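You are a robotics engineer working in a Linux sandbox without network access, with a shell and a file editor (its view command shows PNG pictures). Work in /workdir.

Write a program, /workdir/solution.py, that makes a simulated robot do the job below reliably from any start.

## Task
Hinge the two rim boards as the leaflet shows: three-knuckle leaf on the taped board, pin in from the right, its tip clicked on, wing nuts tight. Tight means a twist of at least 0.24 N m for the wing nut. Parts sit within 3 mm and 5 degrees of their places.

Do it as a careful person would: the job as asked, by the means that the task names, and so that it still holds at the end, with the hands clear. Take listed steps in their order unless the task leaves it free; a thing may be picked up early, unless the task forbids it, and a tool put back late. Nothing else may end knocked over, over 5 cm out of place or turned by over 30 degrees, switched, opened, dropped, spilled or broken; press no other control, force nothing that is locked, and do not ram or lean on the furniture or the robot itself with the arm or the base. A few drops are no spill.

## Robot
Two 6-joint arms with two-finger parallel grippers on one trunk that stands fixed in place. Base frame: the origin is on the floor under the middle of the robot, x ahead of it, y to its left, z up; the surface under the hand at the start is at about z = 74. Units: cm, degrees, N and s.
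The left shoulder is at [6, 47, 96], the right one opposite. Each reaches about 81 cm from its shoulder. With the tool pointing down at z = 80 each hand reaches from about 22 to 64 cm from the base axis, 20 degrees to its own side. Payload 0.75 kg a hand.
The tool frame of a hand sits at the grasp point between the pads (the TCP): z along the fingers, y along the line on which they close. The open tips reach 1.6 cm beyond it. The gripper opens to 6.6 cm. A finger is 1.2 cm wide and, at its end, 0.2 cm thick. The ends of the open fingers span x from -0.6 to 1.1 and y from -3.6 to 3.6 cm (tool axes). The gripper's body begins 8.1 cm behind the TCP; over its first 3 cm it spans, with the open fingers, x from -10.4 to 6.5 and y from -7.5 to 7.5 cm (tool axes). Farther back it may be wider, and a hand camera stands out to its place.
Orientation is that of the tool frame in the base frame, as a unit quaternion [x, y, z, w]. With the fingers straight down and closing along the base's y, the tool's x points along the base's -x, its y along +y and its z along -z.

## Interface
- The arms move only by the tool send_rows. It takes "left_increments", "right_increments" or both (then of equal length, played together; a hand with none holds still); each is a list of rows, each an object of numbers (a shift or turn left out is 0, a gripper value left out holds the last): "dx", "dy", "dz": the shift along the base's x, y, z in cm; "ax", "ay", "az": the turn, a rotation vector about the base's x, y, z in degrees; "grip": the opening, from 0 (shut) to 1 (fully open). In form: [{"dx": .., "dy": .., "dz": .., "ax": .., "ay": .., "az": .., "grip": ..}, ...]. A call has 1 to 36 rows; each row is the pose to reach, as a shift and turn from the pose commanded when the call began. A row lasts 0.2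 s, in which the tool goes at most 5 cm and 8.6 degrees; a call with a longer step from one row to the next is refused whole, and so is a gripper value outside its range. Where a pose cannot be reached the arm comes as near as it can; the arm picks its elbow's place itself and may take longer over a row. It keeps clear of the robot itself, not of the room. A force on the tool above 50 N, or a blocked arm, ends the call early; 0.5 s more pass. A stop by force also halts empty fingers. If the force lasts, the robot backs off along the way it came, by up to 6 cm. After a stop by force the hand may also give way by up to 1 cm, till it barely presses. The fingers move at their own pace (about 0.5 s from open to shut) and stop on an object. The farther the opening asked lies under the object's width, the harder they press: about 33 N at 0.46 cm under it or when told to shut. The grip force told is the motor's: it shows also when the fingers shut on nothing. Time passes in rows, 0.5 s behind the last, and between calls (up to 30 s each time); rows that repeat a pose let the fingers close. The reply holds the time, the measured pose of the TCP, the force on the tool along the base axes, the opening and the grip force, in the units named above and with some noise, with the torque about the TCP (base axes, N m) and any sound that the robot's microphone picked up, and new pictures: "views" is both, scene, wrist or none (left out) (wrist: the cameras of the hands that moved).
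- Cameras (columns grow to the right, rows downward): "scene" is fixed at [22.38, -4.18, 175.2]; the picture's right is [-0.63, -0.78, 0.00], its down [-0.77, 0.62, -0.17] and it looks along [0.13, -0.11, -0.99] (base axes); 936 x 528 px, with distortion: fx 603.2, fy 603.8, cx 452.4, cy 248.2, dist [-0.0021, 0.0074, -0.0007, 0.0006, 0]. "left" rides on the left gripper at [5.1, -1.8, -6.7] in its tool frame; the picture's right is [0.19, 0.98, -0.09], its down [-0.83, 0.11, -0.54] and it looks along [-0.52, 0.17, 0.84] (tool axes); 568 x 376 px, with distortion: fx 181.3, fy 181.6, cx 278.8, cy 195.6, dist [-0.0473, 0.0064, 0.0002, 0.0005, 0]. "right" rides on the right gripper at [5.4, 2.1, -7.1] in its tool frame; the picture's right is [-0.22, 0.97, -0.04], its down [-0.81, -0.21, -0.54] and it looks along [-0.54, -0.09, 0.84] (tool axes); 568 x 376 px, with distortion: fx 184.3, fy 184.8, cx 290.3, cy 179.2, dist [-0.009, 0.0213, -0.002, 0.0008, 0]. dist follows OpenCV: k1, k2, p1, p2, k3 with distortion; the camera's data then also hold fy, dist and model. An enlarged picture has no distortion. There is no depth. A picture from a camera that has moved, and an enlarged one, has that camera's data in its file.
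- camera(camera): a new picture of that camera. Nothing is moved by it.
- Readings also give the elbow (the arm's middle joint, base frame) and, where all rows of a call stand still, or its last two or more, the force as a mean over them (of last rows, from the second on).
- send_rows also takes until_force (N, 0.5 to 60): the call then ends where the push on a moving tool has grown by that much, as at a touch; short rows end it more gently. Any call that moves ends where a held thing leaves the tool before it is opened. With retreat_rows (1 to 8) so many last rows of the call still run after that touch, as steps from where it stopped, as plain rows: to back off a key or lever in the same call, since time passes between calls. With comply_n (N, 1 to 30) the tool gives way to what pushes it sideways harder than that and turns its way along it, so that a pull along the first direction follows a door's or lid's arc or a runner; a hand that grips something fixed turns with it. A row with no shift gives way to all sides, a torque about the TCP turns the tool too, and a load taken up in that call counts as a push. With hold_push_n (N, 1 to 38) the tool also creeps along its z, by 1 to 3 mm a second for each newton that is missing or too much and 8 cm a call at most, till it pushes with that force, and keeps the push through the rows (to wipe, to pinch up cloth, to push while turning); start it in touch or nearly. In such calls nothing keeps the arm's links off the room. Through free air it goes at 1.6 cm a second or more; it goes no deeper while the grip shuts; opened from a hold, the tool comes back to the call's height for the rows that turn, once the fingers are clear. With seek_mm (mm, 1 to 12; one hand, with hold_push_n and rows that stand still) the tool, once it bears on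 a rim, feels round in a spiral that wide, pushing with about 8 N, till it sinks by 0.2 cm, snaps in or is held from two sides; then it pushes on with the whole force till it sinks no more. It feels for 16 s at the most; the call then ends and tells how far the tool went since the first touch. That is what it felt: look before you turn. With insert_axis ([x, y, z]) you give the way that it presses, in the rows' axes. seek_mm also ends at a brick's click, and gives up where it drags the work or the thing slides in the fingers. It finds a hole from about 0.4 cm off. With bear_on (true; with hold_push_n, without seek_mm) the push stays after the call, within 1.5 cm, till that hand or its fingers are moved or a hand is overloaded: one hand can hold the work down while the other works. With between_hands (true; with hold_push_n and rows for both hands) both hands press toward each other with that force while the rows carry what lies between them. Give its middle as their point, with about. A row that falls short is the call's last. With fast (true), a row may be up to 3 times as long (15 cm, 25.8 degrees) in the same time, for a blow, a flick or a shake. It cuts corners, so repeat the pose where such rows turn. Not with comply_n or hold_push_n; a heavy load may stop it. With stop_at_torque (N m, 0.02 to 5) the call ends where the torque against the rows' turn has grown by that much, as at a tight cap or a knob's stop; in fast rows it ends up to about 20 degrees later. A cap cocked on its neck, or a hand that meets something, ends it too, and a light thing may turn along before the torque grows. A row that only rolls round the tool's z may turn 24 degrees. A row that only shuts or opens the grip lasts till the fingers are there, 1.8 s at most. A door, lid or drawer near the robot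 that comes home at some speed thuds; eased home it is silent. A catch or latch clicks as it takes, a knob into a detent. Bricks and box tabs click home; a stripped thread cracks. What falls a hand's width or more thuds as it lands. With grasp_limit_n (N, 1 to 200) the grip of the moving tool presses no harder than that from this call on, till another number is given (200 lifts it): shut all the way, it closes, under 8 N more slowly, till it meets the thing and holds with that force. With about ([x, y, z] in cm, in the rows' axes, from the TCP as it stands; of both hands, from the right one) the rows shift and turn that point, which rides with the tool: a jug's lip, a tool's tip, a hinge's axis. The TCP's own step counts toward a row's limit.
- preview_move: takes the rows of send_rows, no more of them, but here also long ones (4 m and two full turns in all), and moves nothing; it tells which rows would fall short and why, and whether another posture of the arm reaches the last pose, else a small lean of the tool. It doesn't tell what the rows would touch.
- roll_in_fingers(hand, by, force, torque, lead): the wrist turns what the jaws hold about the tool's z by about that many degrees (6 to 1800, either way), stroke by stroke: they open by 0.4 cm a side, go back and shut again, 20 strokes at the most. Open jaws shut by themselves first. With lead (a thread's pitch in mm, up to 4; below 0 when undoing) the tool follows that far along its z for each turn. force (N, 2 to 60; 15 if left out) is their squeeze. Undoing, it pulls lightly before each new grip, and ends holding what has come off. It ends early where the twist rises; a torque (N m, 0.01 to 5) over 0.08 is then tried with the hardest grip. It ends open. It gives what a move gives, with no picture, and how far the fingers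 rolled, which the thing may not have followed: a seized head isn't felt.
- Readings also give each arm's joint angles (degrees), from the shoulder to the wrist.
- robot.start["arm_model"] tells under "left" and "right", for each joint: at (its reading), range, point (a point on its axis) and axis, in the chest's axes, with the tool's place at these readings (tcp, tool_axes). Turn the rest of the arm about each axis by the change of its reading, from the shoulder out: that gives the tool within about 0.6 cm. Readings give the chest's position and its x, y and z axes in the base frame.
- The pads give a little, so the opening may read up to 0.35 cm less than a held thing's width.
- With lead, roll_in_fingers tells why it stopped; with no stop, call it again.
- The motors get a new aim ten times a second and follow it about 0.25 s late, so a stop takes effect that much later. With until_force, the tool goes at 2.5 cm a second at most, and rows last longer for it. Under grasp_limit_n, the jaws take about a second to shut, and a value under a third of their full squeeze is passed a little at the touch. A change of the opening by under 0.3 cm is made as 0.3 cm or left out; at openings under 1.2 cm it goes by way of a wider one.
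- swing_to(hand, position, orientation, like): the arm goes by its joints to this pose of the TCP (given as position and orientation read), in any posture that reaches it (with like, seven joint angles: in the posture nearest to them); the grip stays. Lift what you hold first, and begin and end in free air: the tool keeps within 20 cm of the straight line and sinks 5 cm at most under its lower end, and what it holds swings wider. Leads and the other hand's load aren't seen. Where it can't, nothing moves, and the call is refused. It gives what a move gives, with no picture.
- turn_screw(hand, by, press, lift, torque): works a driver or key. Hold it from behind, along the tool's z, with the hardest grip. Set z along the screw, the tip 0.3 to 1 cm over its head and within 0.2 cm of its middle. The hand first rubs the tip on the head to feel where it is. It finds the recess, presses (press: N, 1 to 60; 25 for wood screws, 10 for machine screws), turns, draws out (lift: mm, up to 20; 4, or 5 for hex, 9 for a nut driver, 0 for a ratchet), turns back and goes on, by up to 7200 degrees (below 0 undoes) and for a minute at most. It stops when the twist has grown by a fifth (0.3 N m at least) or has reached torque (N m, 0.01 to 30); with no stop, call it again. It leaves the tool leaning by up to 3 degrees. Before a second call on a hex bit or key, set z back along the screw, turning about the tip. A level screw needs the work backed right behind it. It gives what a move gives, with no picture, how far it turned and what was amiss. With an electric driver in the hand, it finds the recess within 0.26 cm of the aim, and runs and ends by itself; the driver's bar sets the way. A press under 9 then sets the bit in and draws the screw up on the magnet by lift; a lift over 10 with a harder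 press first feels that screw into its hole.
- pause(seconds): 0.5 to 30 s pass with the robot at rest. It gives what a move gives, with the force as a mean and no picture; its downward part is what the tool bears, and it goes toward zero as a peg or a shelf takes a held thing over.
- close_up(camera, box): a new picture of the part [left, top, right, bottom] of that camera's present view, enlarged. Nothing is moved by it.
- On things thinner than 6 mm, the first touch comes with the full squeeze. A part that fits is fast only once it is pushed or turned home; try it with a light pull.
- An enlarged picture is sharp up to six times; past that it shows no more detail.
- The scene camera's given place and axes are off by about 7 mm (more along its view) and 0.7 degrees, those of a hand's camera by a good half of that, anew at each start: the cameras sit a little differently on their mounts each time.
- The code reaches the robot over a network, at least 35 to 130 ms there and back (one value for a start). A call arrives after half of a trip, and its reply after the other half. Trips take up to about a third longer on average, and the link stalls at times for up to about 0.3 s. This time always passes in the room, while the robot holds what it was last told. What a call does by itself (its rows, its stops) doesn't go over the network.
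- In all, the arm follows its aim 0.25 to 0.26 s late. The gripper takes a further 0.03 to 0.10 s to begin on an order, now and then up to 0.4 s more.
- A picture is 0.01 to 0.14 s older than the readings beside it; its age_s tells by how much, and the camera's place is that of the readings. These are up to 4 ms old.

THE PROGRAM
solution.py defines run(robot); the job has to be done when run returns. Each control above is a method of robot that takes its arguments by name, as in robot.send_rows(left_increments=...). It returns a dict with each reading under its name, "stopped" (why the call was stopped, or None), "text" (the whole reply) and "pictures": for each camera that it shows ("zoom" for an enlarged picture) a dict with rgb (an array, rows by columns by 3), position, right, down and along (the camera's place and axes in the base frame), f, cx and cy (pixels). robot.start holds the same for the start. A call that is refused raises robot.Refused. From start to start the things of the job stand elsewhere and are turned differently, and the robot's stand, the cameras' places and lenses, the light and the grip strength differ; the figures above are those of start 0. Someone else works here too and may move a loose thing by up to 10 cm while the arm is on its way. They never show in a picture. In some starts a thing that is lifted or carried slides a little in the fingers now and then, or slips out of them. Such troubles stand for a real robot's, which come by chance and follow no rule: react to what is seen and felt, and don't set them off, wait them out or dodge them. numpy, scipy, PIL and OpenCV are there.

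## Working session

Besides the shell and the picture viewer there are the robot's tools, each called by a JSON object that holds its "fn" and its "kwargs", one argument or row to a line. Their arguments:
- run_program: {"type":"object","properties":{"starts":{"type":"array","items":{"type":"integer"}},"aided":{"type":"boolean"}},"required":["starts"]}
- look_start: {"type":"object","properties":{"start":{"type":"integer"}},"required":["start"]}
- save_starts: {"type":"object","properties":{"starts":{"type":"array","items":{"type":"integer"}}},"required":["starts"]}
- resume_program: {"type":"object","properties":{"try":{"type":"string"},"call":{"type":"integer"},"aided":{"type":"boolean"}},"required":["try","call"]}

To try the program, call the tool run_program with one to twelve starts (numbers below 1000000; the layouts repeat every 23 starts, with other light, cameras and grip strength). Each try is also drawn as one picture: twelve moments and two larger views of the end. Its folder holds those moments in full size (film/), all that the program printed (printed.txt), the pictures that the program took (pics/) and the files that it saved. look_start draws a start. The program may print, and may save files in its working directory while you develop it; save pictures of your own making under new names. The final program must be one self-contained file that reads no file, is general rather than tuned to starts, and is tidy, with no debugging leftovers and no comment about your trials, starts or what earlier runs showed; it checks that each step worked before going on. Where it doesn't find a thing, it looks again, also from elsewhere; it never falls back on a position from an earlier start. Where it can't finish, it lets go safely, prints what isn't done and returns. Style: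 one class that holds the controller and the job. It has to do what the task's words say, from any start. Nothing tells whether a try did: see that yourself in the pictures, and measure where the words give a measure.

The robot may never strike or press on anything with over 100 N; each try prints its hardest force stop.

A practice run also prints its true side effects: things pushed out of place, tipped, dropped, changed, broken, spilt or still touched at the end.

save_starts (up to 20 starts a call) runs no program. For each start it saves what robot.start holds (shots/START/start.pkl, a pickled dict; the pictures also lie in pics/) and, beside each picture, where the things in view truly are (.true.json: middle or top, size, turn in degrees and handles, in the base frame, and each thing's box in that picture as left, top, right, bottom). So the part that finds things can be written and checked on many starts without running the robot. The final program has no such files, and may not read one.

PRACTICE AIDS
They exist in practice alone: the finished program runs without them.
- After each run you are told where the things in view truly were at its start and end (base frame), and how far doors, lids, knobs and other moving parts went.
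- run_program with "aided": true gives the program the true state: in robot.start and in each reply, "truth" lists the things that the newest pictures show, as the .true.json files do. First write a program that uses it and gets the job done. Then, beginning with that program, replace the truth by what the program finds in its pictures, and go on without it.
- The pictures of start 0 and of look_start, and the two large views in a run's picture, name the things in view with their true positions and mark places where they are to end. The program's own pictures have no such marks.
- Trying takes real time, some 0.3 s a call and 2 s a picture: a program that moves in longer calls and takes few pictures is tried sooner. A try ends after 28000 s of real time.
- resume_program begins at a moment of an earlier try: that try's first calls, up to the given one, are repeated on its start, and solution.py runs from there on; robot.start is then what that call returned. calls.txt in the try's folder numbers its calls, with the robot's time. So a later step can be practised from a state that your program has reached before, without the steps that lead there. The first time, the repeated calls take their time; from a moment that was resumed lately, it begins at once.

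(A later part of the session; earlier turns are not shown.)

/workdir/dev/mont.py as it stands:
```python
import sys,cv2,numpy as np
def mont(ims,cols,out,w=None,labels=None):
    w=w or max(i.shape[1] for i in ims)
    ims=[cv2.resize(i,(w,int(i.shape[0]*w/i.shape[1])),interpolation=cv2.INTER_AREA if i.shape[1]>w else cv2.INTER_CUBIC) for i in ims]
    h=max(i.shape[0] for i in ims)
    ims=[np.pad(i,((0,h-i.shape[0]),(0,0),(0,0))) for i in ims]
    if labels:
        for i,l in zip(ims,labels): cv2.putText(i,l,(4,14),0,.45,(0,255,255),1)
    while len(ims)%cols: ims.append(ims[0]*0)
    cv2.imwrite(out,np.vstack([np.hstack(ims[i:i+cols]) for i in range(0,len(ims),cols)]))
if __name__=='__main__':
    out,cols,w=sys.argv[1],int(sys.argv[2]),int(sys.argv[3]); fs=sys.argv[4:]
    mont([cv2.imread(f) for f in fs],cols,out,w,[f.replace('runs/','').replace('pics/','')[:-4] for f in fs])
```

{"fn": "run_program", "kwargs": {
  "starts": [0],
  "aided": true
}}

```text
start 0: the program ran to its end; ended at 76 s after 85 calls; force stops 0; side effects: none; picture: runs/006_start0/film.png
truly, at the start (base frame, cm): three-knuckle stage hinge leaf middle [39.2, 6.2, 76.5], turned 98.0 degrees; two-knuckle stage hinge leaf middle [49.8, 1.9, 76.5], turned 103.0 degrees; ball-head pin middle [32.1, -16.1, 75.4], turned -29.0 degrees; pin tip middle [38.1, -4.3, 74.7], turned 93.0 degrees; wing nut middle [38.1, -30.6, 74.6], turned 141.0 degrees; wing nut middle [27.6, -30.3, 74.6], turned 11.0 degrees; wing nut middle [46.8, -37.0, 74.6], turned -66.0 degrees; wing nut middle [51.3, -44.2, 74.6], turned -33.0 degrees; pin rest middle [32.0, -16.3, 74.9], turned -119.0 degrees; leaf rest middle [45.0, 3.4, 74.9], turned -110.0 degrees; cross screwdriver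 middle [47.0, 15.8, 75.4], turned -44.0 degrees; cross-head screw middle [54.7, 22.8, 75.9], turned -79.0 degrees; wedge middle [44.0, 30.8, 74.8], turned -55.0 degrees; cross-head screw middle [58.0, 23.4, 75.9], turned -79.0 degrees; screw block middle [59.7, 23.7, 74.9], turned -79.0 degrees
truly, at the end (base frame, cm): three-knuckle stage hinge leaf middle [39.2, 6.2, 76.5], turned 98.0 degrees; two-knuckle stage hinge leaf middle [49.8, 1.9, 76.5], turned 103.0 degrees; ball-head pin middle [32.1, -16.1, 75.4], turned -29.0 degrees; pin tip middle [38.1, -4.3, 74.7], turned 93.0 degrees; wing nut middle [38.1, -30.6, 74.6], turned 141.0 degrees; wing nut middle [27.6, -30.3, 74.6], turned 11.0 degrees; wing nut middle [46.8, -37.0, 74.6], turned -66.0 degrees; wing nut middle [51.3, -44.2, 74.6], turned -33.0 degrees; pin rest middle [32.0, -16.3, 74.9], turned -119.0 degrees; leaf rest middle [45.0, 3.4, 74.9], turned -110.0 degrees; leaflet middle [71.3, -15.5, 86.7], turned -93.0 degrees; cross screwdriver middle [47.0, 15.8, 75.4], turned -44.0 degrees; eye hook middle [45.6, 45.9, 76.1], turned -51.0 degrees; wedge middle [44.0, 30.8, 74.8], turned -55.0 degrees; cross-head screw middle [54.7, 22.8, 75.9], turned -79.0 degrees; cross-head screw middle [58.0, 23.4, 75.9], turned -79.0 degrees
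0.7
[52.  -8.2 90. ] [43.87, -11.88, 98.3] [-4.2, -2.8, -1.3] [44.2, 15.2, 0.0, 127.7, -175.4, 49.6, 173.5] 51.5
[52. -8. 90.] [43.92, -11.8, 98.46] [-4.3, -3.2, -0.7] [44.2, 15.2, 0.0, 127.4, -175.5, 49.7, 173.5] 52.3
[52.  -8.  90.2] [43.94, -11.78, 98.47] [-3.2, -3.2, -3.5] [44.2, 15.2, 0.0, 127.4, -175.5, 49.6, 173.5] 53.1
[52.  -8.  90.4] [43.96, -11.75, 98.42] [-1.2, -1.3, -5.4] [44.2, 15.2, 0.0, 127.3, -175.5, 49.3, 173.5] 53.9
[52.  -8.  90.6] [43.95, -11.74, 98.31] [-1.1, -2.2, -6.3] [44.2, 15.2, 0.0, 127.3, -175.5, 49.0, 173.5] 54.6
[52.  -8.  90.8] [43.96, -11.75, 98.36] [-1.3, -1.9, -6.4] [44.2, 15.1, 0.0, 127.2, -175.4, 48.6, 173.5] 55.5
[52. -8. 91.] [43.98, -11.67, 98.63] [-2.5, -1.6, -6.4] [44.3, 14.7, 0.0, 127.1, -175.1, 48.0, 173.5] 56.3
[52.  -8.  90.8] [43.98, -11.67, 98.68] [-0.5, -1.4, -4.1] [44.3, 14.6, 0.0, 127.0, -175.1, 48.1, 173.4] 57.1
[52.  -8.  90.6] [43.97, -11.7, 98.84] [-1.6, -0.8, -2.3] [44.3, 14.6, 0.0, 127.0, -175.1, 48.5, 173.4] 57.9
[52.  -8.  90.4] [44.0, -11.7, 99.02] [-1.3, -1.5, 0.9] [44.3, 14.6, 0.0, 127.0, -175.2, 49.0, 173.4] 58.6
[52.  -8.  90.2] [43.99, -11.67, 99.14] [-0.1, -0.7, 0.8] [44.3, 14.6, 0.0, 127.0, -175.2, 49.3, 173.4] 59.4
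[52. -8. 90.] [43.98, -11.69, 99.26] [0.2, -2.2, 2.2] [44.3, 14.6, 0.0, 127.0, -175.2, 49.6, 173.4] 60.2
[52.  -8.  89.8] [43.99, -11.68, 99.27] [-3.6, -2.7, 3.3] [44.3, 14.8, 0.0, 127.0, -175.2, 50.0, 173.4] 61.0
[52.  -8.  89.6] [44.03, -11.67, 99.15] [-3.8, -1.4, 2.9] [44.3, 14.9, 0.0, 127.0, -175.2, 50.2, 173.4] 61.8
[52.  -8.  89.4] [44.04, -11.62, 99.1] [-0.1, -0.6, 4.2] [44.3, 15.3, 0.0, 127.0, -175.3, 50.9, 173.4] 62.5
[52.  -8.  89.2] [44.06, -11.64, 98.93] [-0.6, -0.9, 4.4] [44.3, 15.6, 0.0, 127.0, -175.2, 51.2, 173.4] 63.3
[52. -8. 89.] [44.05, -11.62, 98.71] [-0.6, -1.3, 4.6] [44.3, 15.9, 0.0, 127.0, -175.2, 51.5, 173.4] 64.1
[52.  -8.  89.2] [44.05, -11.62, 98.71] [1.3, 1.3, 3.0] [44.3, 15.9, 0.0, 127.0, -175.2, 51.5, 173.4] 64.9
[52.  -8.  89.4] [44.06, -11.6, 98.66] [-1.1, -1.3, 0.7] [44.3, 15.9, 0.0, 127.0, -175.2, 51.3, 173.4] 65.7
[52.  -8.  89.6] [44.03, -11.6, 98.48] [-1.3, -0.7, -1.5] [44.3, 15.9, 0.0, 127.0, -175.3, 50.8, 173.4] 66.5
[52.  -8.  89.8] [44.02, -11.6, 98.38] [-0.5, -0.2, -3.9] [44.3, 15.9, 0.0, 127.0, -175.3, 50.4, 173.4] 67.2
[52. -8. 90.] [44.0, -11.62, 98.2] [3.0, 2.5, -5.4] [44.3, 15.9, 0.0, 127.0, -175.3, 50.1, 173.5] 68.0
[44.0, -11.62, 98.19] [1.4, 2.1, -5.8]
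[44.0, -11.62, 98.19] [1.5, 2.4, -5.6]
[44.0, -11.62, 98.19] [2.6, 2.8, -6.0]
```

```bash
cd /workdir && head -16 runs/006_start0/printed.txt | cut -c1-300; ls runs/006_start0 runs/006_start0/pics | grep -v json | tr '\n' ' '; P=runs/006_start0/pics; python3 dev/mont.py dev/a.jpg 2 800 $(ls $P/*.png | tail -12 | sed -n '1,2p;5,8p'); python3 dev/mont.py dev/b.jpg 2 800 $(ls $P/*zoom*.png | tail -4)
python3 -c "
import pickle
L=pickle.load(open('runs/006_start0/log.pkl','rb'))
for i in (16,19,22): print(L[i]['text'])
"
```

```text
/workdir/runs/006_start0 3.13.15 (main, Aug  5 2026, 12:25:43) [GCC 15.3.0]
6.6
taken ['stopped', 'text', 'taken', 'truth', 'pictures']
2.84 times; it has an f, cx and cy of its own
3.3
taken ['stopped', 'text', 'taken', 'truth', 'pictures']
2.84 times; it has an f, cx and cy of its own
1.29
taken ['stopped', 'text', 'taken', 'truth', 'pictures']
2.84 times; it has an f, cx and cy of its own
0.0
taken ['stopped', 'text', 'taken', 'truth', 'pictures']
2.84 times; it has an f, cx and cy of its own
[52.2 -8.  90. ] [43.96, -11.7, 99.37] [-6.9, -5.8, 0.6] [44.3, 14.6, 0.0, 127.1, -175.2, 49.9, 173.6] 21.7
[52.4 -8.  90. ] [44.09, -11.67, 99.33] [-7.2, -5.6, 1.1] [44.2, 14.7, 0.0, 126.9, -175.4, 49.9, 173.6] 22.5
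[52.6 -8.  90. ] [44.26, -11.59, 99.39] [-6.5, -5.2, 1.1] [44.0, 14.9, 0.0, 126.5, -175.6, 49.6, 173.6] 23.3
runs/006_start0: calls.txt film film.png log.pkl pics printed.txt solution.py  runs/006_start0/pics: 000_left.png 000_right.png 000_scene.png 005_right.png 006_zoom.png 008_right.png 009_zoom.png 011_right.png 012_zoom.png 015_right.png 016_zoom.png 020_zoom.png 021_zoom.png 023_zoom.png 024_zoom.png t: 18.5
left_position: [30.18, 44.88, 110.34]
left_orientation: [-0.001, 1.0, -0.009, -0.008]
left_force: [0.9, -0.7, -4.8]
left_torque: [0.1, -0.25, 0.04]
left_gripper_width: 6.6
left_gripper_force: 0.0
left_joint angles: [4.1, -20.9, 0.0, 102.9, 1.0, 98.9, 4.4]
left_elbow: [0.91, 47.39, 126.2]
right_position: [43.95, -11.72, 100.21]
right_orientation: [-0.242, 0.663, 0.236, 0.668]
right_force: [1.3, 1.9, 3.9]
right_torque: [-0.05, 0.11, -0.01]
right_gripper_width: 6.6
right_gripper_force: 0.0
right_joint angles: [45.1, 14.3, 0.0, 127.1, -172.8, 51.8, 175.0]
right_elbow: [15.3, -37.72, 123.61]
right joints allow a turn about the tool's z of: [0.0, -350.0]
chest position: [-0.01, -0.02, 96.0]
chest axes: [[1.0, 0.0, 0.0], [0.0, 1.0, 0.0], [0.0, 0.0, 1.0]]
t: 20.0
left_position: [30.18, 44.88, 110.34]
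left_orientation: [-0.001, 1.0, -0.009, -0.008]
left_force: [0.5, -0.8, -4.3]
left_torque: [0.05, -0.27, 0.05]
left_gripper_width: 6.6
left_gripper_force: 0.1
left_joint angles: [4.1, -20.9, 0.0, 102.9, 1.0, 98.9, 4.4]
left_elbow: [0.91, 47.39, 126.2]
right_position: [43.95, -11.73, 100.07]
right_orientation: [-0.243, 0.663, 0.236, 0.668]
right_force: [2.6, 3.1, 3.9]
right_torque: [-0.19, 0.16, 0.04]
right_gripper_width: 0.0
right_gripper_force: 25.3
right_joint angles: [45.0, 14.5, 0.0, 127.1, -173.1, 52.1, 175.1]
right_elbow: [15.4, -37.61, 123.5]
right hand out of reach, approached as far as the arm can: row 1 (row 1: joint 4, 6 at its end (1 is at the shoulder); short by 0.2 cm and 8.0 degrees)
right joints allow a turn about the tool's z of: [0.0, -350.0]
chest position: [-0.01, -0.02, 96.0]
chest axes: [[1.0, 0.0, 0.0], [0.0, 1.0, 0.0], [0.0, 0.0, 1.0]]
t: 20.9
left_position: [30.18, 44.88, 110.34]
left_orientation: [-0.001, 1.0, -0.009, -0.008]
left_force: [0.8, -1.2, -4.8]
left_torque: [0.03, -0.25, 0.07]
left_gripper_width: 6.6
left_gripper_force: 0.1
left_joint angles: [4.1, -20.9, 0.0, 102.9, 1.0, 98.9, 4.4]
left_elbow: [0.91, 47.39, 126.2]
right_position: [43.91, -11.64, 99.4]
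right_orientation: [-0.267, 0.666, 0.223, 0.66]
right_force: [-3.5, -1.5, 0.8]
right_torque: [0.19, -0.09, -0.04]
right_gripper_width: 0.0
right_gripper_force: 25.2
right_joint angles: [44.5, 14.6, 0.0, 127.1, -174.9, 50.0, 173.6]
right_elbow: [15.51, -37.71, 123.5]
right hand out of reach, approached as far as the arm can: row 1 (row 1: joint 4, 6 at its end (1 is at the shoulder); short by 0.5 cm and 4.0 degrees)
right joints allow a turn about the tool's z of: [0.0, -340.0]
chest position: [-0.01, -0.02, 96.0]
chest axes: [[1.0, 0.0, 0.0], [0.0, 1.0, 0.0], [0.0, 0.0, 1.0]]
```

View /workdir/dev/a.jpg

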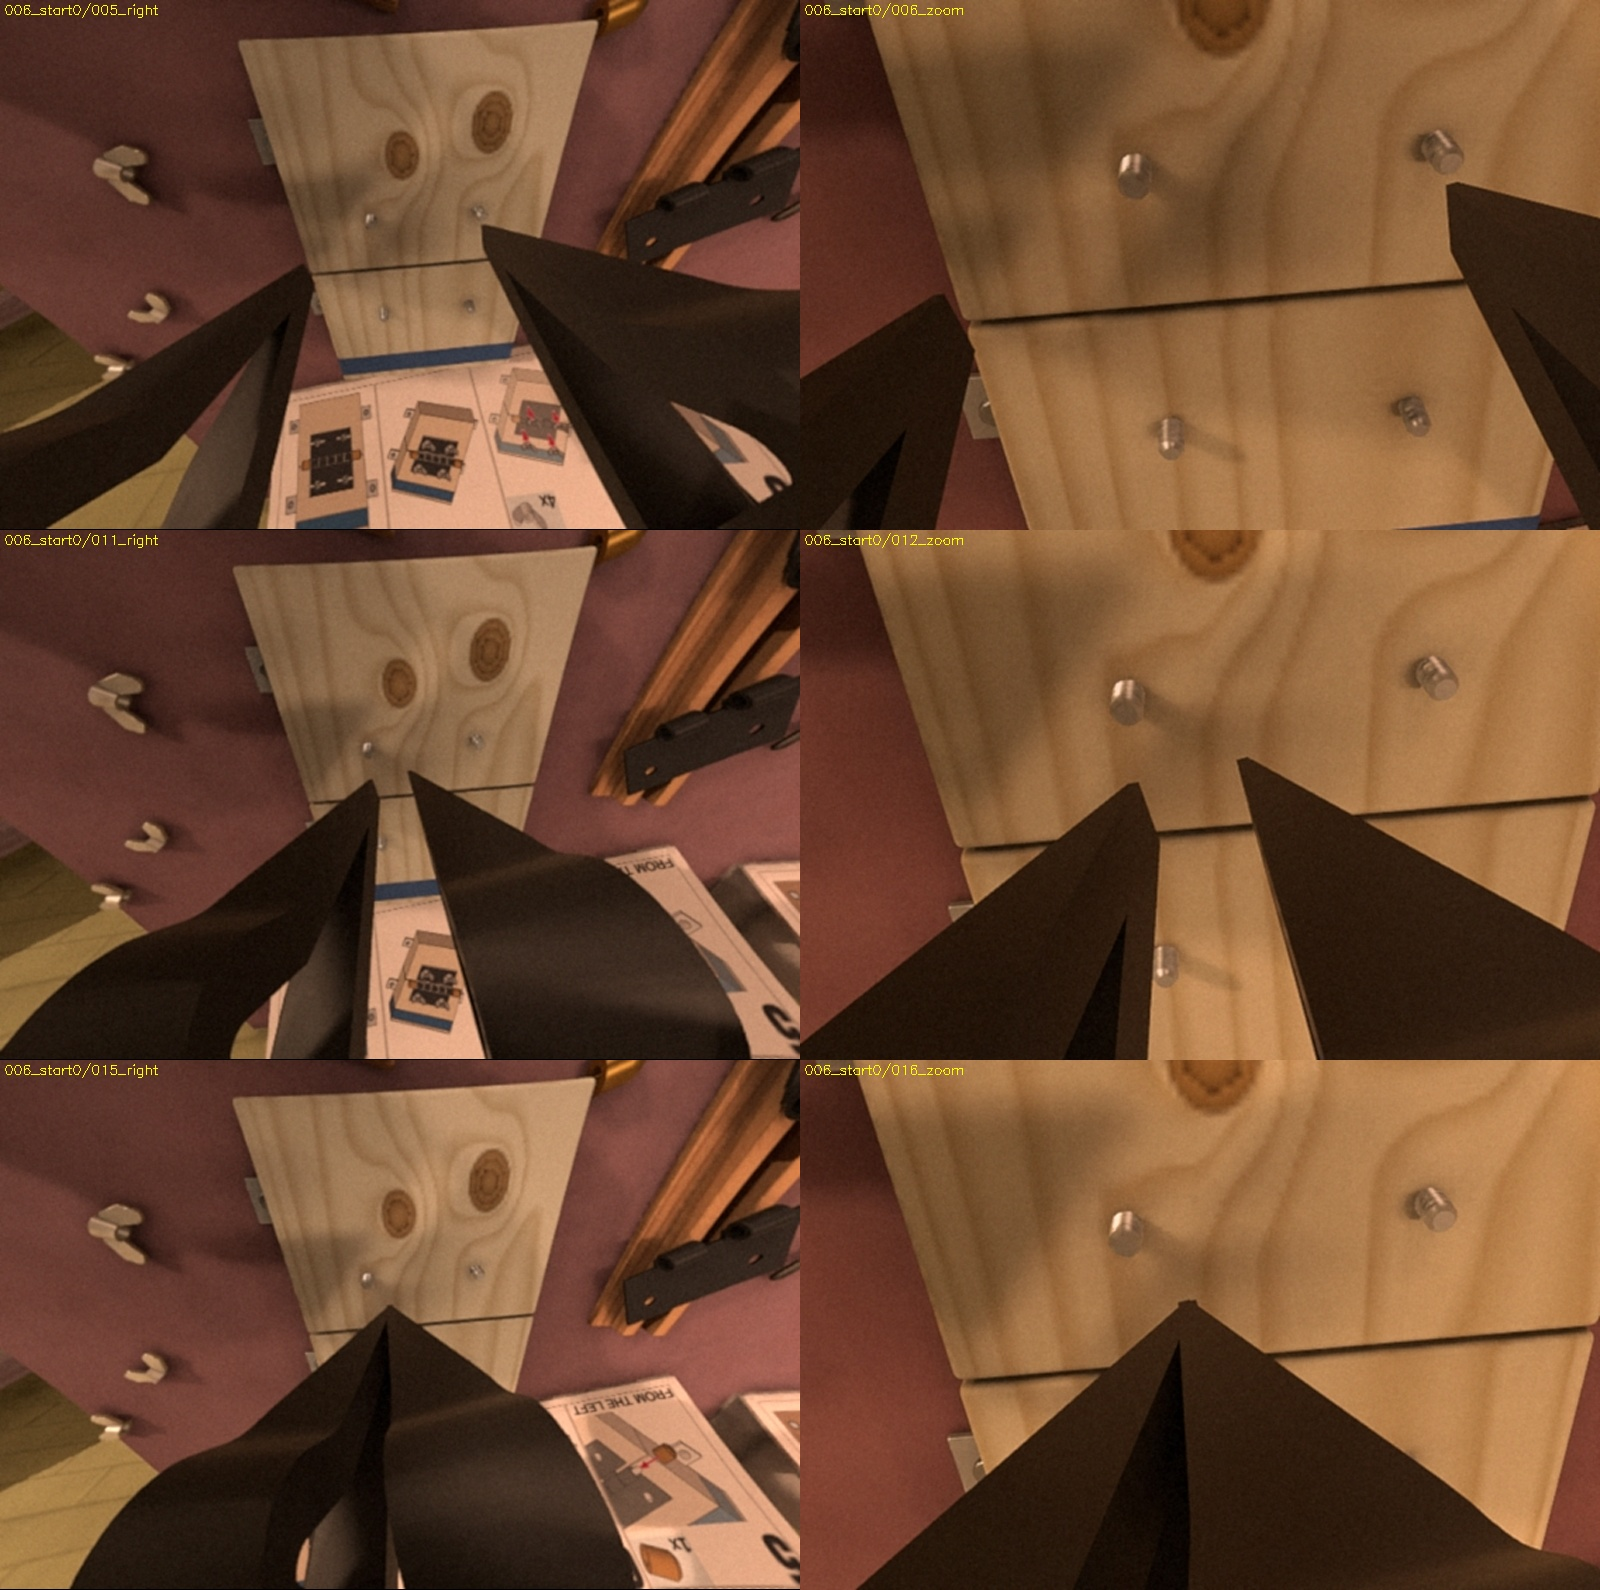

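View /workdir/dev/b.jpg

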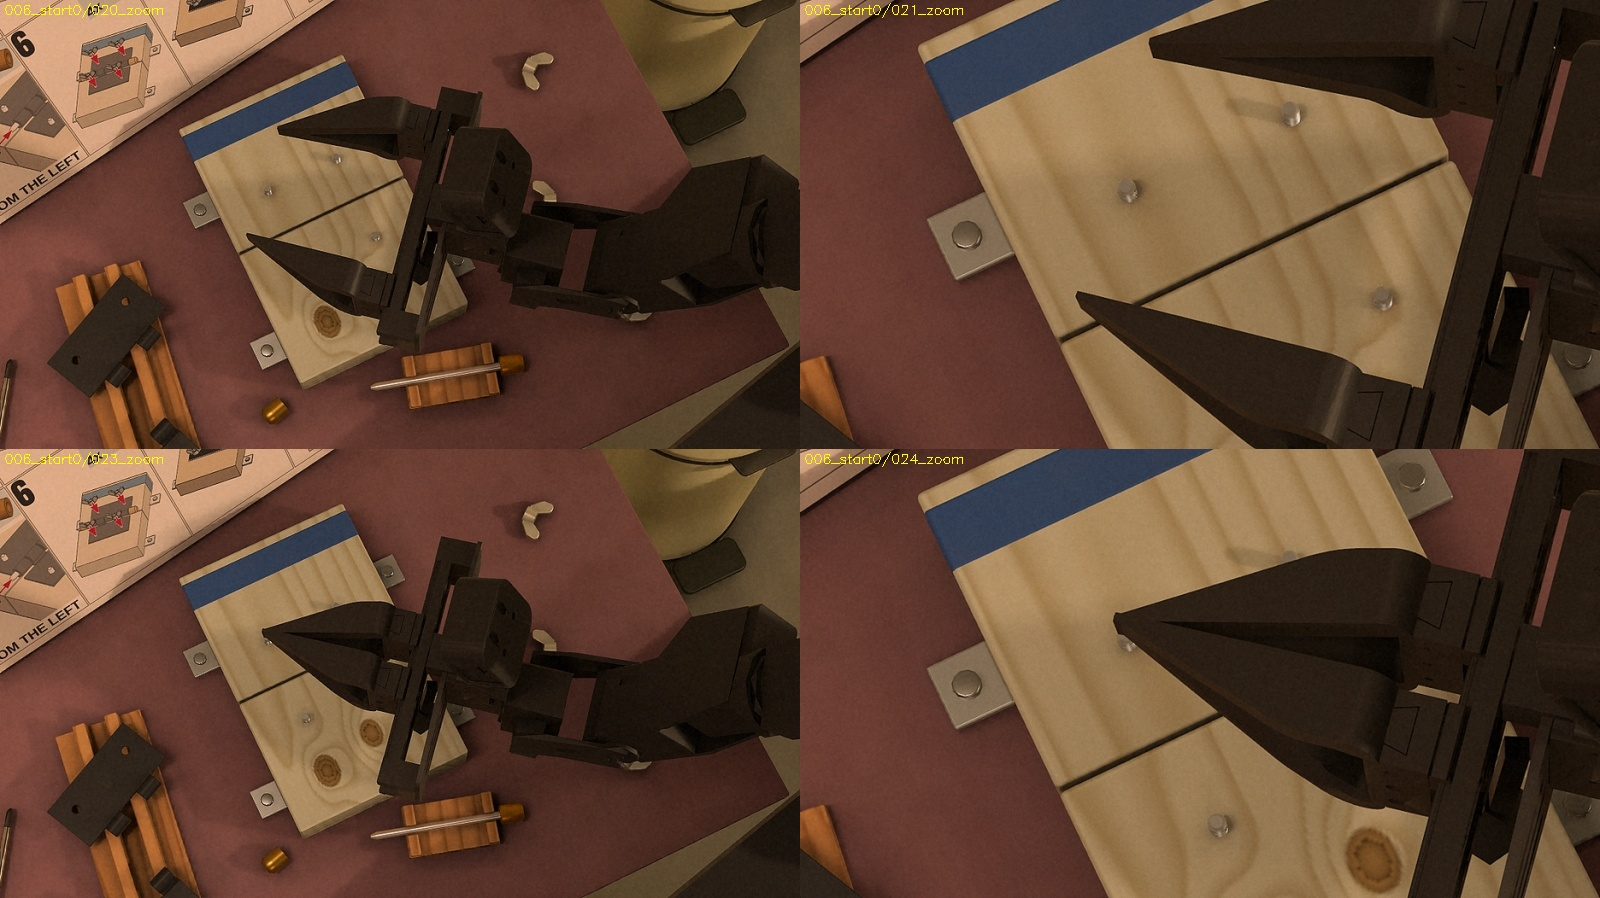

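```bash
cd /workdir && cat > dev/k0.py <<'E'
import numpy as np, pickle, time
from scipy.spatial.transform import Rotation as Rot
def Rz(a): return Rot.from_euler('z',a,degrees=True).as_matrix()
def Ry(a): return Rot.from_euler('y',a,degrees=True).as_matrix()
def Rx(a): return Rot.from_euler('x',a,degrees=True).as_matrix()
DOWN=np.diag([-1.,1,-1])
SH={'left':np.array([6,47,96.]),'right':np.array([6,-47,96.])}
L3=19.98
def fk(h,q):
    A=Rz(q[0]); B=A@Ry(q[1]); C=B@Ry(q[2]-90); R=C@Rx(q[3])@Ry(q[4])@Rx(q[5])@Ry(90)
    return SH[h]+B@[6,0,30]+C@[30,0,0]+L3*R[:,2],R
def ik(h,p,R):
    w=p-L3*R[:,2]-SH[h]; a=np.degrees(np.arctan2(w[1],w[0])); r=np.hypot(w[0],w[1]); D=np.linalg.norm(w); U=np.hypot(6,30)
    if D>U+30: return None
    el=np.degrees(np.arctan2(w[2],r)); u=el+np.degrees(np.arccos((U*U+D*D-900)/(2*U*D))); f=el-np.degrees(np.arccos((900+D*D-U*U)/(60*D)))
    b=90-u-np.degrees(np.arctan2(6,30)); c=90-f-b
    M=(Rz(a)@Ry(-f)).T@R@Ry(-90)
    return np.array([a,b,c,np.degrees(np.arctan2(M[1,0],-M[2,0])),np.degrees(np.arccos(M[0,0])),np.degrees(np.arctan2(M[0,1],M[0,2]))])
class X:
    def __init__(s,robot):
        s.r=robot; s.o=robot.start; s.log=[robot.start]
        s.cmd={h:s.pose(h) for h in('left','right')}
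    def pose(s,h): return np.array(s.o[h+'_position']),Rot.from_quat(s.o[h+'_orientation']).as_matrix()
    def send(s,h,poses,grip=None,**kw):
        for i in range(0,len(poses),36):
            p0,R0=s.cmd[h]; ch=poses[i:i+36]
            rows=[dict(zip(('dx','dy','dz','ax','ay','az'),map(float,np.r_[p-p0,Rot.from_matrix(R@R0.T).as_rotvec(degrees=True)]))) for p,R in ch]
            if grip is not None: rows[0]['grip']=grip
            s.o=s.r.send_rows(**{h+'_increments':rows},**kw); s.cmd[h]=ch[-1]
            s.o['cmd']=dict(s.cmd); s.log.append(s.o)
            if s.o['stopped'] or 'reach' in s.o['text']: print('STOP',s.o['stopped'],s.extra())
        return s.o
    def extra(s): return [l for l in s.o['text'].split('\n') if not l.startswith(('left_','right_','chest','t:','left joints','right joints'))]
    def go(s,h,p=None,R=None,grip=None,v=3,hold=0,**kw):
        p0,R0=s.cmd[h]; p=p0 if p is None else np.array(p,float); R=R0 if R is None else R
        w=Rot.from_matrix(R@R0.T).as_rotvec(); d=p-p0
        n=int(max(1,np.ceil(np.linalg.norm(d)/v),np.ceil(np.linalg.norm(w)/.14)))
        ts=[min(1,(i+1)/n) for i in range(n+hold)]
        return s.send(h,[(p0+d*t,Rot.from_rotvec(w*t).as_matrix()@R0) for t in ts],grip,**kw)
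    def goq(s,h,q,hold=0,**kw):
        q0=ik(h,*s.cmd[h]); n=int(np.ceil(np.abs(q-q0)@[1.7,1.7,1.3,1,1,1]/8.4+1e-6))
        return s.send(h,[fk(h,q0+(q-q0)*min(1,(i+1)/n)) for i in range(n+hold)],**kw)
    def cam(s,c):
        o=s.r.camera(camera=c); s.log.append(o); return o
    def zoom(s,c,b):
        o=s.r.close_up(camera=c,box=[float(x) for x in b]); s.log.append(o); return o
    def zoom_at(s,c,P,half,p=None):
        p=p or s.r.start['pictures'][c]; d=np.array(P)-p['position']; z=d@p['along']
        u=p['cx']+p['f']*(d@p['right'])/z; v=p['cy']+p['f']*(d@p['down'])/z; r=half*p['f']/z
        return s.zoom(c,[u-r,v-r,u+r,v+r])
    def save(s): pickle.dump(s.log,open('log.pkl','wb'))
E
cat dev/k0.py - > solution.py <<'E'
def run(robot):
    np.set_printoptions(precision=2,suppress=True,linewidth=200)
    x=X(robot); h='right'
    x.go('left',[30,45,110],DOWN)
    q=ik(h,np.array([50,-8,92.]),Rz(40)@Ry(-30)@DOWN)
    x.goq(h,q)
    for st in [.2]*8+[-.2]*16+[.2]*12+[-3,3,-6,6]:
        q=q+st
        o=x.goq(h,q); print(st,ik(h,*x.pose(h))-q,np.array(o['right_position']),o['right_force'],o['right_torque'])
    for i in range(2):
        o=x.o=robot.pause(seconds=2); print(ik(h,*x.pose(h))-q,o['right_position'],o['right_force'])
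    for p,R in [([35,-25,90],DOWN),([55,0,92],Rz(40)@Ry(-35)@DOWN),([40,-20,100],Rz(100)@Ry(-35)@DOWN)]:
        q=ik(h,np.array(p,float),R)
        for st in (0,2,-2):
            q=q+st; o=x.goq(h,q,hold=2); print(st,q,ik(h,*x.pose(h))-q,o['right_force'],o['right_torque'])
        for k in range(3):
            q=q+np.random.uniform(-.3,.3,6)
            o=x.send(h,[fk(h,q+a) for a in (1.2,1.2,-1,-1,.8,.8,-.6,-.6,.45,.45,-.3,-.3,.15,0)]); print('dith',ik(h,*x.pose(h))-q,o['right_force'])
    R=Rz(40)@Ry(-60)@DOWN@Rz(90)
    x.goq(h,ik(h,np.array([50,-8,92.]),R))
    x.zoom_at('scene',np.array([50,-8,92])-8*R[:,2],13);x.zoom_at('scene',np.array([50,-8,92])-2*R[:,2],5.5)
    print(robot.preview_move(right_increments=[dict(dx=1)])['text'])
    print(robot.preview_move(right_increments=[dict(dx=100)])['text'])
    x.save()
E
```

```text
(no output)
```

{"fn": "run_program", "kwargs": {
  "starts": [0],
  "aided": true
}}

```text
start 0: the program crashed; ended at 76 s after 54 calls; force stops 0; side effects: none; picture: runs/007_start0/film.png
truly, at the start (base frame, cm): three-knuckle stage hinge leaf middle [39.2, 6.2, 76.5], turned 98.0 degrees; two-knuckle stage hinge leaf middle [49.8, 1.9, 76.5], turned 103.0 degrees; ball-head pin middle [32.1, -16.1, 75.4], turned -29.0 degrees; pin tip middle [38.1, -4.3, 74.7], turned 93.0 degrees; wing nut middle [38.1, -30.6, 74.6], turned 141.0 degrees; wing nut middle [27.6, -30.3, 74.6], turned 11.0 degrees; wing nut middle [46.8, -37.0, 74.6], turned -66.0 degrees; wing nut middle [51.3, -44.2, 74.6], turned -33.0 degrees; pin rest middle [32.0, -16.3, 74.9], turned -119.0 degrees; leaf rest middle [45.0, 3.4, 74.9], turned -110.0 degrees; cross screwdriver middle [47.0, 15.8, 75.4], turned -44.0 degrees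; cross-head screw middle [54.7, 22.8, 75.9], turned -79.0 degrees; wedge middle [44.0, 30.8, 74.8], turned -55.0 degrees; cross-head screw middle [58.0, 23.4, 75.9], turned -79.0 degrees; screw block middle [59.7, 23.7, 74.9], turned -79.0 degrees
truly, at the end (base frame, cm): three-knuckle stage hinge leaf middle [39.2, 6.2, 76.5], turned 98.0 degrees; two-knuckle stage hinge leaf middle [49.8, 1.9, 76.5], turned 103.0 degrees; ball-head pin middle [32.1, -16.1, 75.4], turned -29.0 degrees; pin tip middle [38.1, -4.3, 74.7], turned 93.0 degrees; wing nut middle [38.1, -30.6, 74.6], turned 141.0 degrees; wing nut middle [27.6, -30.3, 74.6], turned 11.0 degrees; wing nut middle [46.8, -37.0, 74.6], turned -66.0 degrees; wing nut middle [51.3, -44.2, 74.6], turned -33.0 degrees; leaf rest middle [45.0, 3.4, 74.9], turned -110.0 degrees; leaflet middle [71.3, -15.5, 86.7], turned -93.0 degrees; cross screwdriver middle [47.0, 15.8, 75.4], turned -44.0 degrees; cross-head screw middle [54.7, 22.8, 75.9], turned -79.0 degrees; cross-head screw middle [58.0, 23.4, 75.9], turned -79.0 degrees; screw block middle [59.7, 23.7, 74.9], turned -79.0 degrees; cross-head screw middle [61.4, 24.1, 75.9], turned -79.0 degrees; cross-head screw middle [64.8, 24.7, 75.9], turned -79.0 degrees
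 0.03]
0.2 [-0.22 -0.22  0.38  0.59 -0.45 -0.83] [49.15 -7.87 90.93] [-1.8, -1.0, 1.6] [0.05, -0.16, 0.01]
0.2 [-0.37 -0.24  0.4   0.91 -0.69 -1.25] [48.96 -7.82 90.61] [-1.4, -0.2, 1.5] [0.12, -0.15, 0.01]
-3 [-0.04  2.13  1.74  1.09 -0.86 -0.83] [52.5  -9.2  92.96] [-0.5, -0.3, -4.4] [-0.07, 0.2, -0.04]
3 [-0.3  -0.47  0.55  0.31 -0.97 -0.87] [49.03 -7.85 90.79] [1.5, 1.3, 2.9] [0.1, -0.16, 0.04]
-6 [ 0.08  2.56  0.63  0.8  -0.03 -0.47] [ 56.55 -10.74  99.17] [-1.4, -0.9, -4.4] [-0.06, 0.23, -0.05]
6 [-0.3  -0.69  1.02  0.27 -1.32 -0.95] [48.95 -7.92 90.76] [2.1, 1.3, 4.0] [0.06, -0.23, 0.04]
[-0.23 -0.51  0.9   0.21 -1.   -0.7 ] [48.88, -7.92, 90.61] [0.2, -0.3, 2.4]
[-0.23 -0.51  0.9   0.21 -1.   -0.7 ] [48.88, -7.92, 90.61] [-0.4, 0.3, 3.3]
0 [ 37.18   8.4  111.21   0.    60.39  37.18] [ 0.12  1.02  0.36 -0.21 -0.67  0.11] [7.8, 6.0, -2.3] [0.19, -0.14, -0.01]
2 [ 39.18  10.4  113.21   2.    62.39  39.18] [ 0.08 -0.7   0.35 -0.48 -0.64  0.45] [1.7, 1.5, 3.9] [-0.03, -0.05, -0.02]
-2 [ 37.18   8.4  111.21   0.    60.39  37.18] [ 0.17  1.26  0.71 -0.11 -0.02  0.34] [2.4, 2.5, -3.2] [-0.08, 0.22, -0.05]
dith [ 0.11  0.17  0.66 -0.4  -0.14  0.04] [-1.3, -1.2, -1.7]
dith [ 0.11  0.24  0.47 -0.19 -0.55  0.29] [1.3, 0.2, -0.2]
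dith [ 0.14  0.25  0.6  -0.3  -0.18  0.19] [1.0, 0.3, -0.8]
0 [44.58 49.06 46.21 -3.43 49.86  5.97] [-0.17 -0.13  1.74  0.27 -0.84  0.03] [-12.8, -12.9, 0.0] [-0.15, 0.11, -0.03]
2 [46.58 51.06 48.21 -1.43 51.86  7.97] [-0.26 -0.38  1.03  0.29 -1.12 -0.69] [3.9, 1.6, 2.9] [0.03, -0.1, 0.01]
-2 [44.58 49.06 46.21 -3.43 49.86  5.97] [-0.09  1.89  1.27  0.84 -0.48 -0.66] [-4.5, -4.0, -4.0] [-0.03, 0.12, -0.03]
Traceback (most recent call last):
  File "solution.py", line 69, in run
    o=x.send(h,[fk(h,q+a) for a in (1.2,1.2,-1,-1,.8,.8,-.6,-.6,.45,.45,-.3,-.3,.15,0)]); print('dith',ik(h,*x.pose(h))-q,o['right_force'])
  File "solution.py", line 29, in send
    s.o=s.r.send_rows(**{h+'_increments':rows},**kw); s.cmd[h]=ch[-1]
        ~~~~~~~~~~~~~^^^^^^^^^^^^^^^^^^^^^^^^^^^^^^^
Refused: row 3 steps farther than a row can; nothing moved
```

```bash
cd /workdir && R=$(ls -d runs/* | tail -1); cat $R/printed.txt | sed -E 's/ +/ /g' | head -44;  python3 dev/mont.py dev/b.jpg 2 800 $(ls $R/pics/*zoom*.png | tail -2)
```

```text
0.2 [-0.28 -0.4 1.26 0.49 -0.46 -0.64] [49.5 -8.34 91.28] [-8.7, -8.2, -0.8] [-0.05, -0.01, -0.02]
0.2 [-0.25 -0.45 1.2 0.59 -0.62 -0.53] [49.23 -8.18 91.02] [-7.5, -7.1, 0.1] [0.14, -0.14, -0.01]
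0.2 [-0.24 -0.48 0.87 0.51 -0.67 -0.55] [49.07 -8. 90.91] [-3.6, -3.1, 1.1] [0.08, -0.18, -0.02]
0.2 [-0.22 -0.39 0.75 0.28 -0.76 -0.58] [48.85 -7.91 90.54] [-3.1, -3.5, 1.9] [0.17, -0.11, 0.01]
0.2 [-0.38 -0.4 0.63 0.37 -0.85 -0.65] [48.71 -7.89 90.28] [1.9, 1.2, 2.9] [-0.11, 0.01, 0.03]
0.2 [-0.38 -0.25 0.41 0.44 -0.99 -0.77] [48.5 -7.73 89.93] [1.9, 2.1, 3.0] [-0.08, 0.01, 0.04]
0.2 [-0.37 -0.24 0.3 0.59 -0.62 -0.88] [48.12 -7.68 89.57] [1.0, 0.9, 2.3] [0.08, -0.15, 0.01]
0.2 [-0.4 -0.36 0.65 0.71 -0.96 -0.94] [47.77 -7.66 89.16] [1.9, 1.5, 4.2] [-0.05, 0.02, 0.03]
-0.2 [-0.07 0.04 0.76 0.18 -0.79 -0.3 ] [47.82 -7.67 89.02] [1.8, 1.1, 3.4] [-0.09, 0.18, 0.02]
-0.2 [ 0.07 0.23 0.98 0.24 -0.65 -0.18] [47.89 -7.73 89.03] [-1.9, -1.8, 0.3] [-0.09, 0.16, -0.04]
-0.2 [-0.03 0.42 1.21 0.48 -0.7 -0.24] [48.14 -7.9 89.06] [-2.5, -1.7, 0.1] [-0.15, 0.14, -0.05]
-0.2 [-0.04 0.63 1.17 0.82 -0.27 -0.34] [48.3 -8. 89.17] [-6.3, -5.5, -2.6] [0.17, -0.09, -0.03]
-0.2 [-0.01 0.88 1.18 0.74 -0.27 -0.66] [48.57 -8.07 89.27] [-5.3, -4.2, -1.9] [-0.01, 0.06, 0.0]
-0.2 [ 0.05 1.02 1.47 0.45 -0.55 -0.46] [48.82 -8.18 89.35] [-4.2, -3.5, -2.1] [-0.11, 0.22, -0.01]
-0.2 [-0.16 1.24 1.25 0.91 -0.34 -0.87] [49.21 -8.31 89.59] [-2.6, -2.4, -2.9] [-0.09, 0.06, -0.03]
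-0.2 [ 0.07 1.38 1.51 0.62 -0.75 -0.54] [49.39 -8.26 89.72] [0.1, 0.6, -2.7] [-0.12, 0.17, 0.0]
-0.2 [ 0.1 1.59 1.65 0.59 -0.77 -0.36] [49.61 -8.36 89.78] [-1.7, -0.9, -3.2] [-0.05, 0.1, -0.03]
-0.2 [ 0.05 1.88 1.36 0.64 -0.46 -0.37] [49.95 -8.44 90. ] [-0.2, 0.3, -4.3] [0.02, 0.07, 0.0]
-0.2 [-0.07 2.06 1.56 0.58 -0.5 -0.37] [50.26 -8.68 90.06] [-1.0, 0.4, -4.5] [-0.19, 0.17, 0.01]
-0.2 [-0.08 2.08 1.54 0.73 -0.85 -0.29] [50.63 -8.66 90.48] [2.2, 2.7, -3.7] [-0.13, 0.16, 0.02]
-0.2 [ 0.08 2.13 1.51 0.17 -0.66 -0.08] [50.86 -8.73 90.79] [1.5, 0.7, -4.0] [-0.14, 0.13, -0.02]
-0.2 [ 0.07 2.22 1.06 0.6 -0.35 -0.33] [51.19 -8.67 91.32] [-1.6, -1.5, -4.2] [0.15, -0.09, -0.02]
-0.2 [-0.04 2.23 1.07 0.62 -0.19 -0.26] [51.51 -8.87 91.66] [0.2, 0.8, -4.5] [-0.13, 0.16, -0.03]
-0.2 [ 0.05 1.95 1.28 0.32 -0.75 -0.11] [51.84 -8.87 92.28] [4.0, 3.6, -3.4] [-0.08, 0.17, -0.02]
0.2 [-0.07 1.76 1.02 0.41 -0.5 -0.26] [51.67 -8.83 92.23] [2.5, 2.2, -2.7] [-0.12, 0.14, 0.0]
0.2 [-0.15 1.53 0.87 0.15 -0.95 -0.3 ] [51.64 -8.71 92.28] [6.2, 3.8, -1.5] [0.03, -0.02, 0.0]
0.2 [-0.26 1.39 0.51 0.21 -0.88 -0.67] [51.53 -8.6 92.27] [7.6, 5.7, 0.8] [-0.09, -0.05, 0.06]
0.2 [-0.4 1.16 0.49 0.74 -0.84 -0.83] [51.27 -8.53 92.13] [7.8, 6.4, 0.9] [-0.09, 0.02, -0.01]
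0.2 [-0.28 0.95 0.44 0.52 -0.74 -0.66] [50.94 -8.39 91.98] [2.5, 1.2, -0.4] [0.13, -0.13, 0.01]
0.2 [-0.32 0.72 0.46 0.27 -0.76 -0.78] [50.73 -8.38 91.84] [6.4, 4.8, 1.0] [0.04, -0.09, 0.03]
0.2 [-0.29 0.51 0.72 0.59 -0.96 -0.86] [50.33 -8.25 91.54] [6.7, 4.6, 1.6] [-0.12, 0.04, 0.05]
0.2 [-0.13 0.37 0.36 0.2 -0.46 -0.4 ] [50.01 -8.1 91.46] [3.3, 2.3, 2.7] [-0.12, 0.03, 0.03]
0.2 [-0.26 0.09 0.47 0.55 -0.81 -0.85] [49.81 -8.02 91.36] [3.7, 2.8, 1.6] [0.08, -0.19, 0.02]
0.2 [-0.22 -0.13 0.58 0.68 -0.7 -0.96] [49.41 -7.94 91.12] [-0.7, -0.6, 1.8] [0.08, -0.18, 0.03]
0.2 [-0.22 -0.22 0.38 0.59 -0.45 -0.83] [49.15 -7.87 90.93] [-1.8, -1.0, 1.6] [0.05, -0.16, 0.01]
0.2 [-0.37 -0.24 0.4 0.91 -0.69 -1.25] [48.96 -7.82 90.61] [-1.4, -0.2, 1.5] [0.12, -0.15, 0.01]
-3 [-0.04 2.13 1.74 1.09 -0.86 -0.83] [52.5 -9.2 92.96] [-0.5, -0.3, -4.4] [-0.07, 0.2, -0.04]
3 [-0.3 -0.47 0.55 0.31 -0.97 -0.87] [49.03 -7.85 90.79] [1.5, 1.3, 2.9] [0.1, -0.16, 0.04]
-6 [ 0.08 2.56 0.63 0.8 -0.03 -0.47] [ 56.55 -10.74 99.17] [-1.4, -0.9, -4.4] [-0.06, 0.23, -0.05]
6 [-0.3 -0.69 1.02 0.27 -1.32 -0.95] [48.95 -7.92 90.76] [2.1, 1.3, 4.0] [0.06, -0.23, 0.04]
[-0.23 -0.51 0.9 0.21 -1. -0.7 ] [48.88, -7.92, 90.61] [0.2, -0.3, 2.4]
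[-0.23 -0.51 0.9 0.21 -1. -0.7 ] [48.88, -7.92, 90.61] [-0.4, 0.3, 3.3]
0 [ 37.18 8.4 111.21 0. 60.39 37.18] [ 0.12 1.02 0.36 -0.21 -0.67 0.11] [7.8, 6.0, -2.3] [0.19, -0.14, -0.01]
2 [ 39.18 10.4 113.21 2. 62.39 39.18] [ 0.08 -0.7 0.35 -0.48 -0.64 0.45] [1.7, 1.5, 3.9] [-0.03, -0.05, -0.02]ls: cannot access 'runs/007_start0/pics/*zoom*.png': No such file or directory
Traceback (most recent call last):
  File "/workdir/dev/mont.py", line 13, in <module>
    mont([cv2.imread(f) for f in fs],cols,out,w,[f.replace('runs/','').replace('pics/','')[:-4] for f in fs])
    ~~~~^^^^^^^^^^^^^^^^^^^^^^^^^^^^^^^^^^^^^^^^^^^^^^^^^^^^^^^^^^^^^^^^^^^^^^^^^^^^^^^^^^^^^^^^^^^^^^^^^^^^^
  File "/workdir/dev/mont.py", line 5, in mont
    h=max(i.shape[0] for i in ims)
ValueError: max() iterable argument is empty
```

View /workdir/dev/b.jpg

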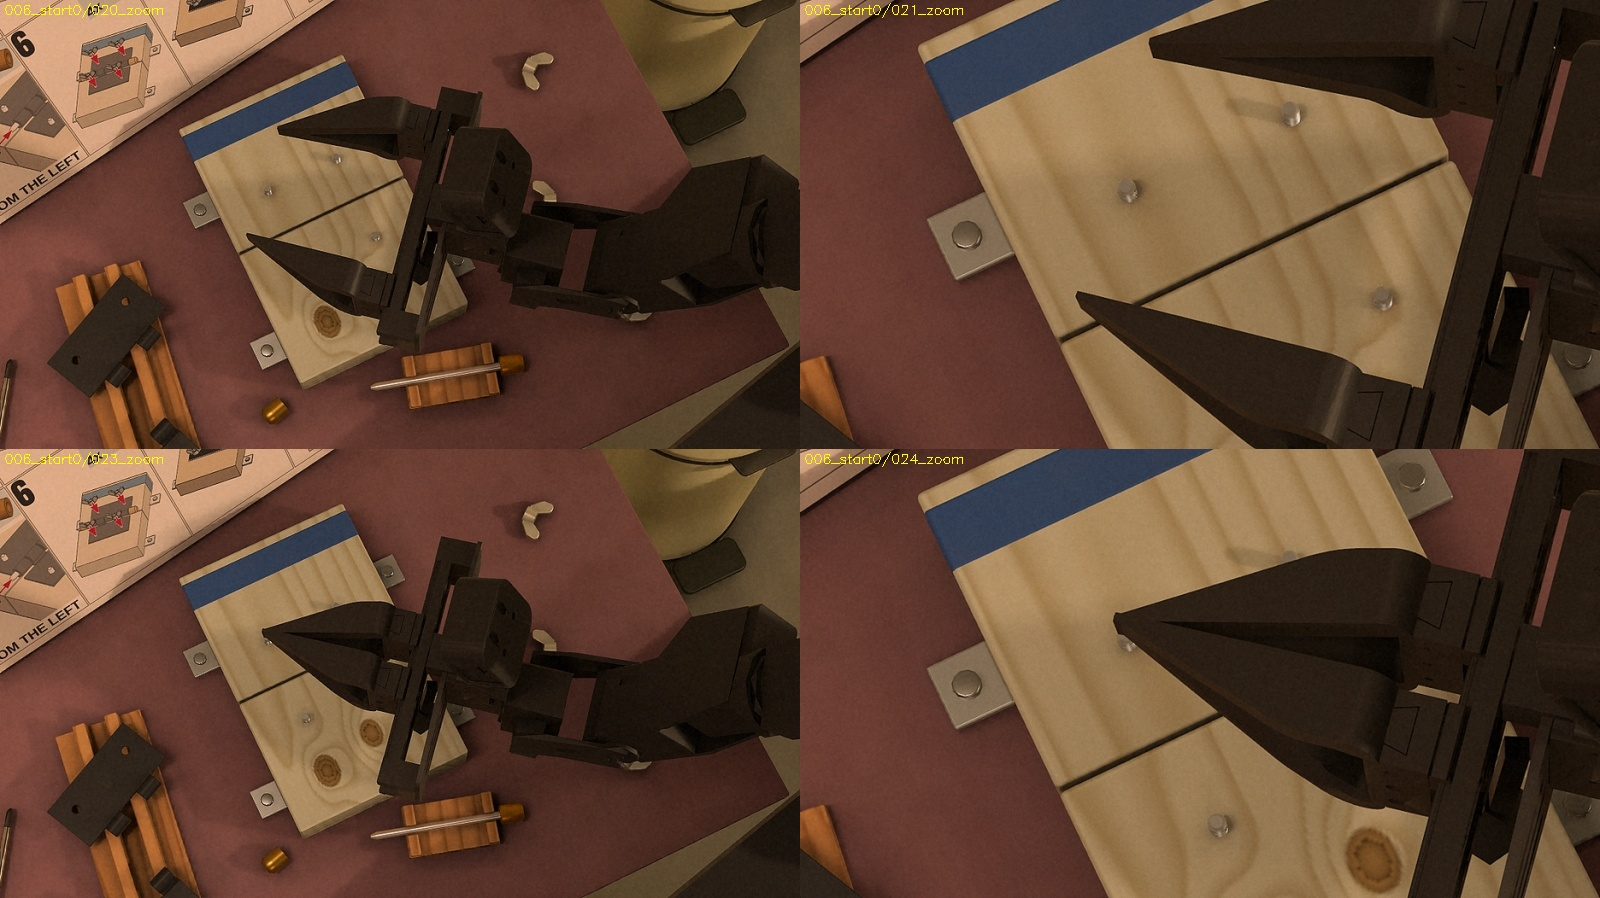

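```bash
cd /workdir && cat dev/k0.py - > solution.py <<'E'
import sys
def run(robot):
    sys.stdout=open('out.txt','w')
    np.set_printoptions(precision=2,suppress=True,linewidth=200)
    x=X(robot); h='right'
    x.go('left',[30,45,110],DOWN)
    q=ik(h,np.array([50,-8,92.]),Rz(40)@Ry(-30)@DOWN)
    x.goq(h,q,hold=3)
    def rep(t): print(t,ik(h,*x.pose(h))-q,np.array(x.o['right_position']),x.o['right_force'])
    rep('a')
    for i in range(3): x.go(h,hold=2); rep('zero')
    for j,st,n in ((0,.01,4),(0,.1,5),(4,.2,5),(5,.3,4)):
        for i in range(n):
            q=q.copy(); q[j]+=st; x.goq(h,q,hold=3); rep(f'j{j} {st}')
    for i in range(4):
        x.send(h,[fk(h,q+a) for a in (.3,0,0,0,0)]); rep('back')
    for i in range(4):
        q=q.copy(); q[0]+=.1; x.goq(h,q,hold=15); rep('long')
    for i in range(4):
        q=q.copy(); q[0]+=.1; p,R=fk(h,q); x.o=robot.swing_to(hand=h,position=p.tolist(),orientation=Rot.from_matrix(R).as_quat().tolist()); x.cmd[h]=p,R; rep('swing %.1f'%x.o['t'])
    R=Rz(40)@Ry(-60)@DOWN@Rz(90)
    x.goq(h,ik(h,np.array([50,-8,92.]),R))
    x.zoom_at('scene',np.array([50,-8,92])-8*R[:,2],13);x.zoom_at('scene',np.array([50,-8,92])-2*R[:,2],5.5)
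    print(robot.preview_move(right_increments=[dict(dx=1)])['text'])
    print(robot.preview_move(right_increments=[dict(dx=100)])['text'])
    x.save()
E
```

```text
(no output)
```

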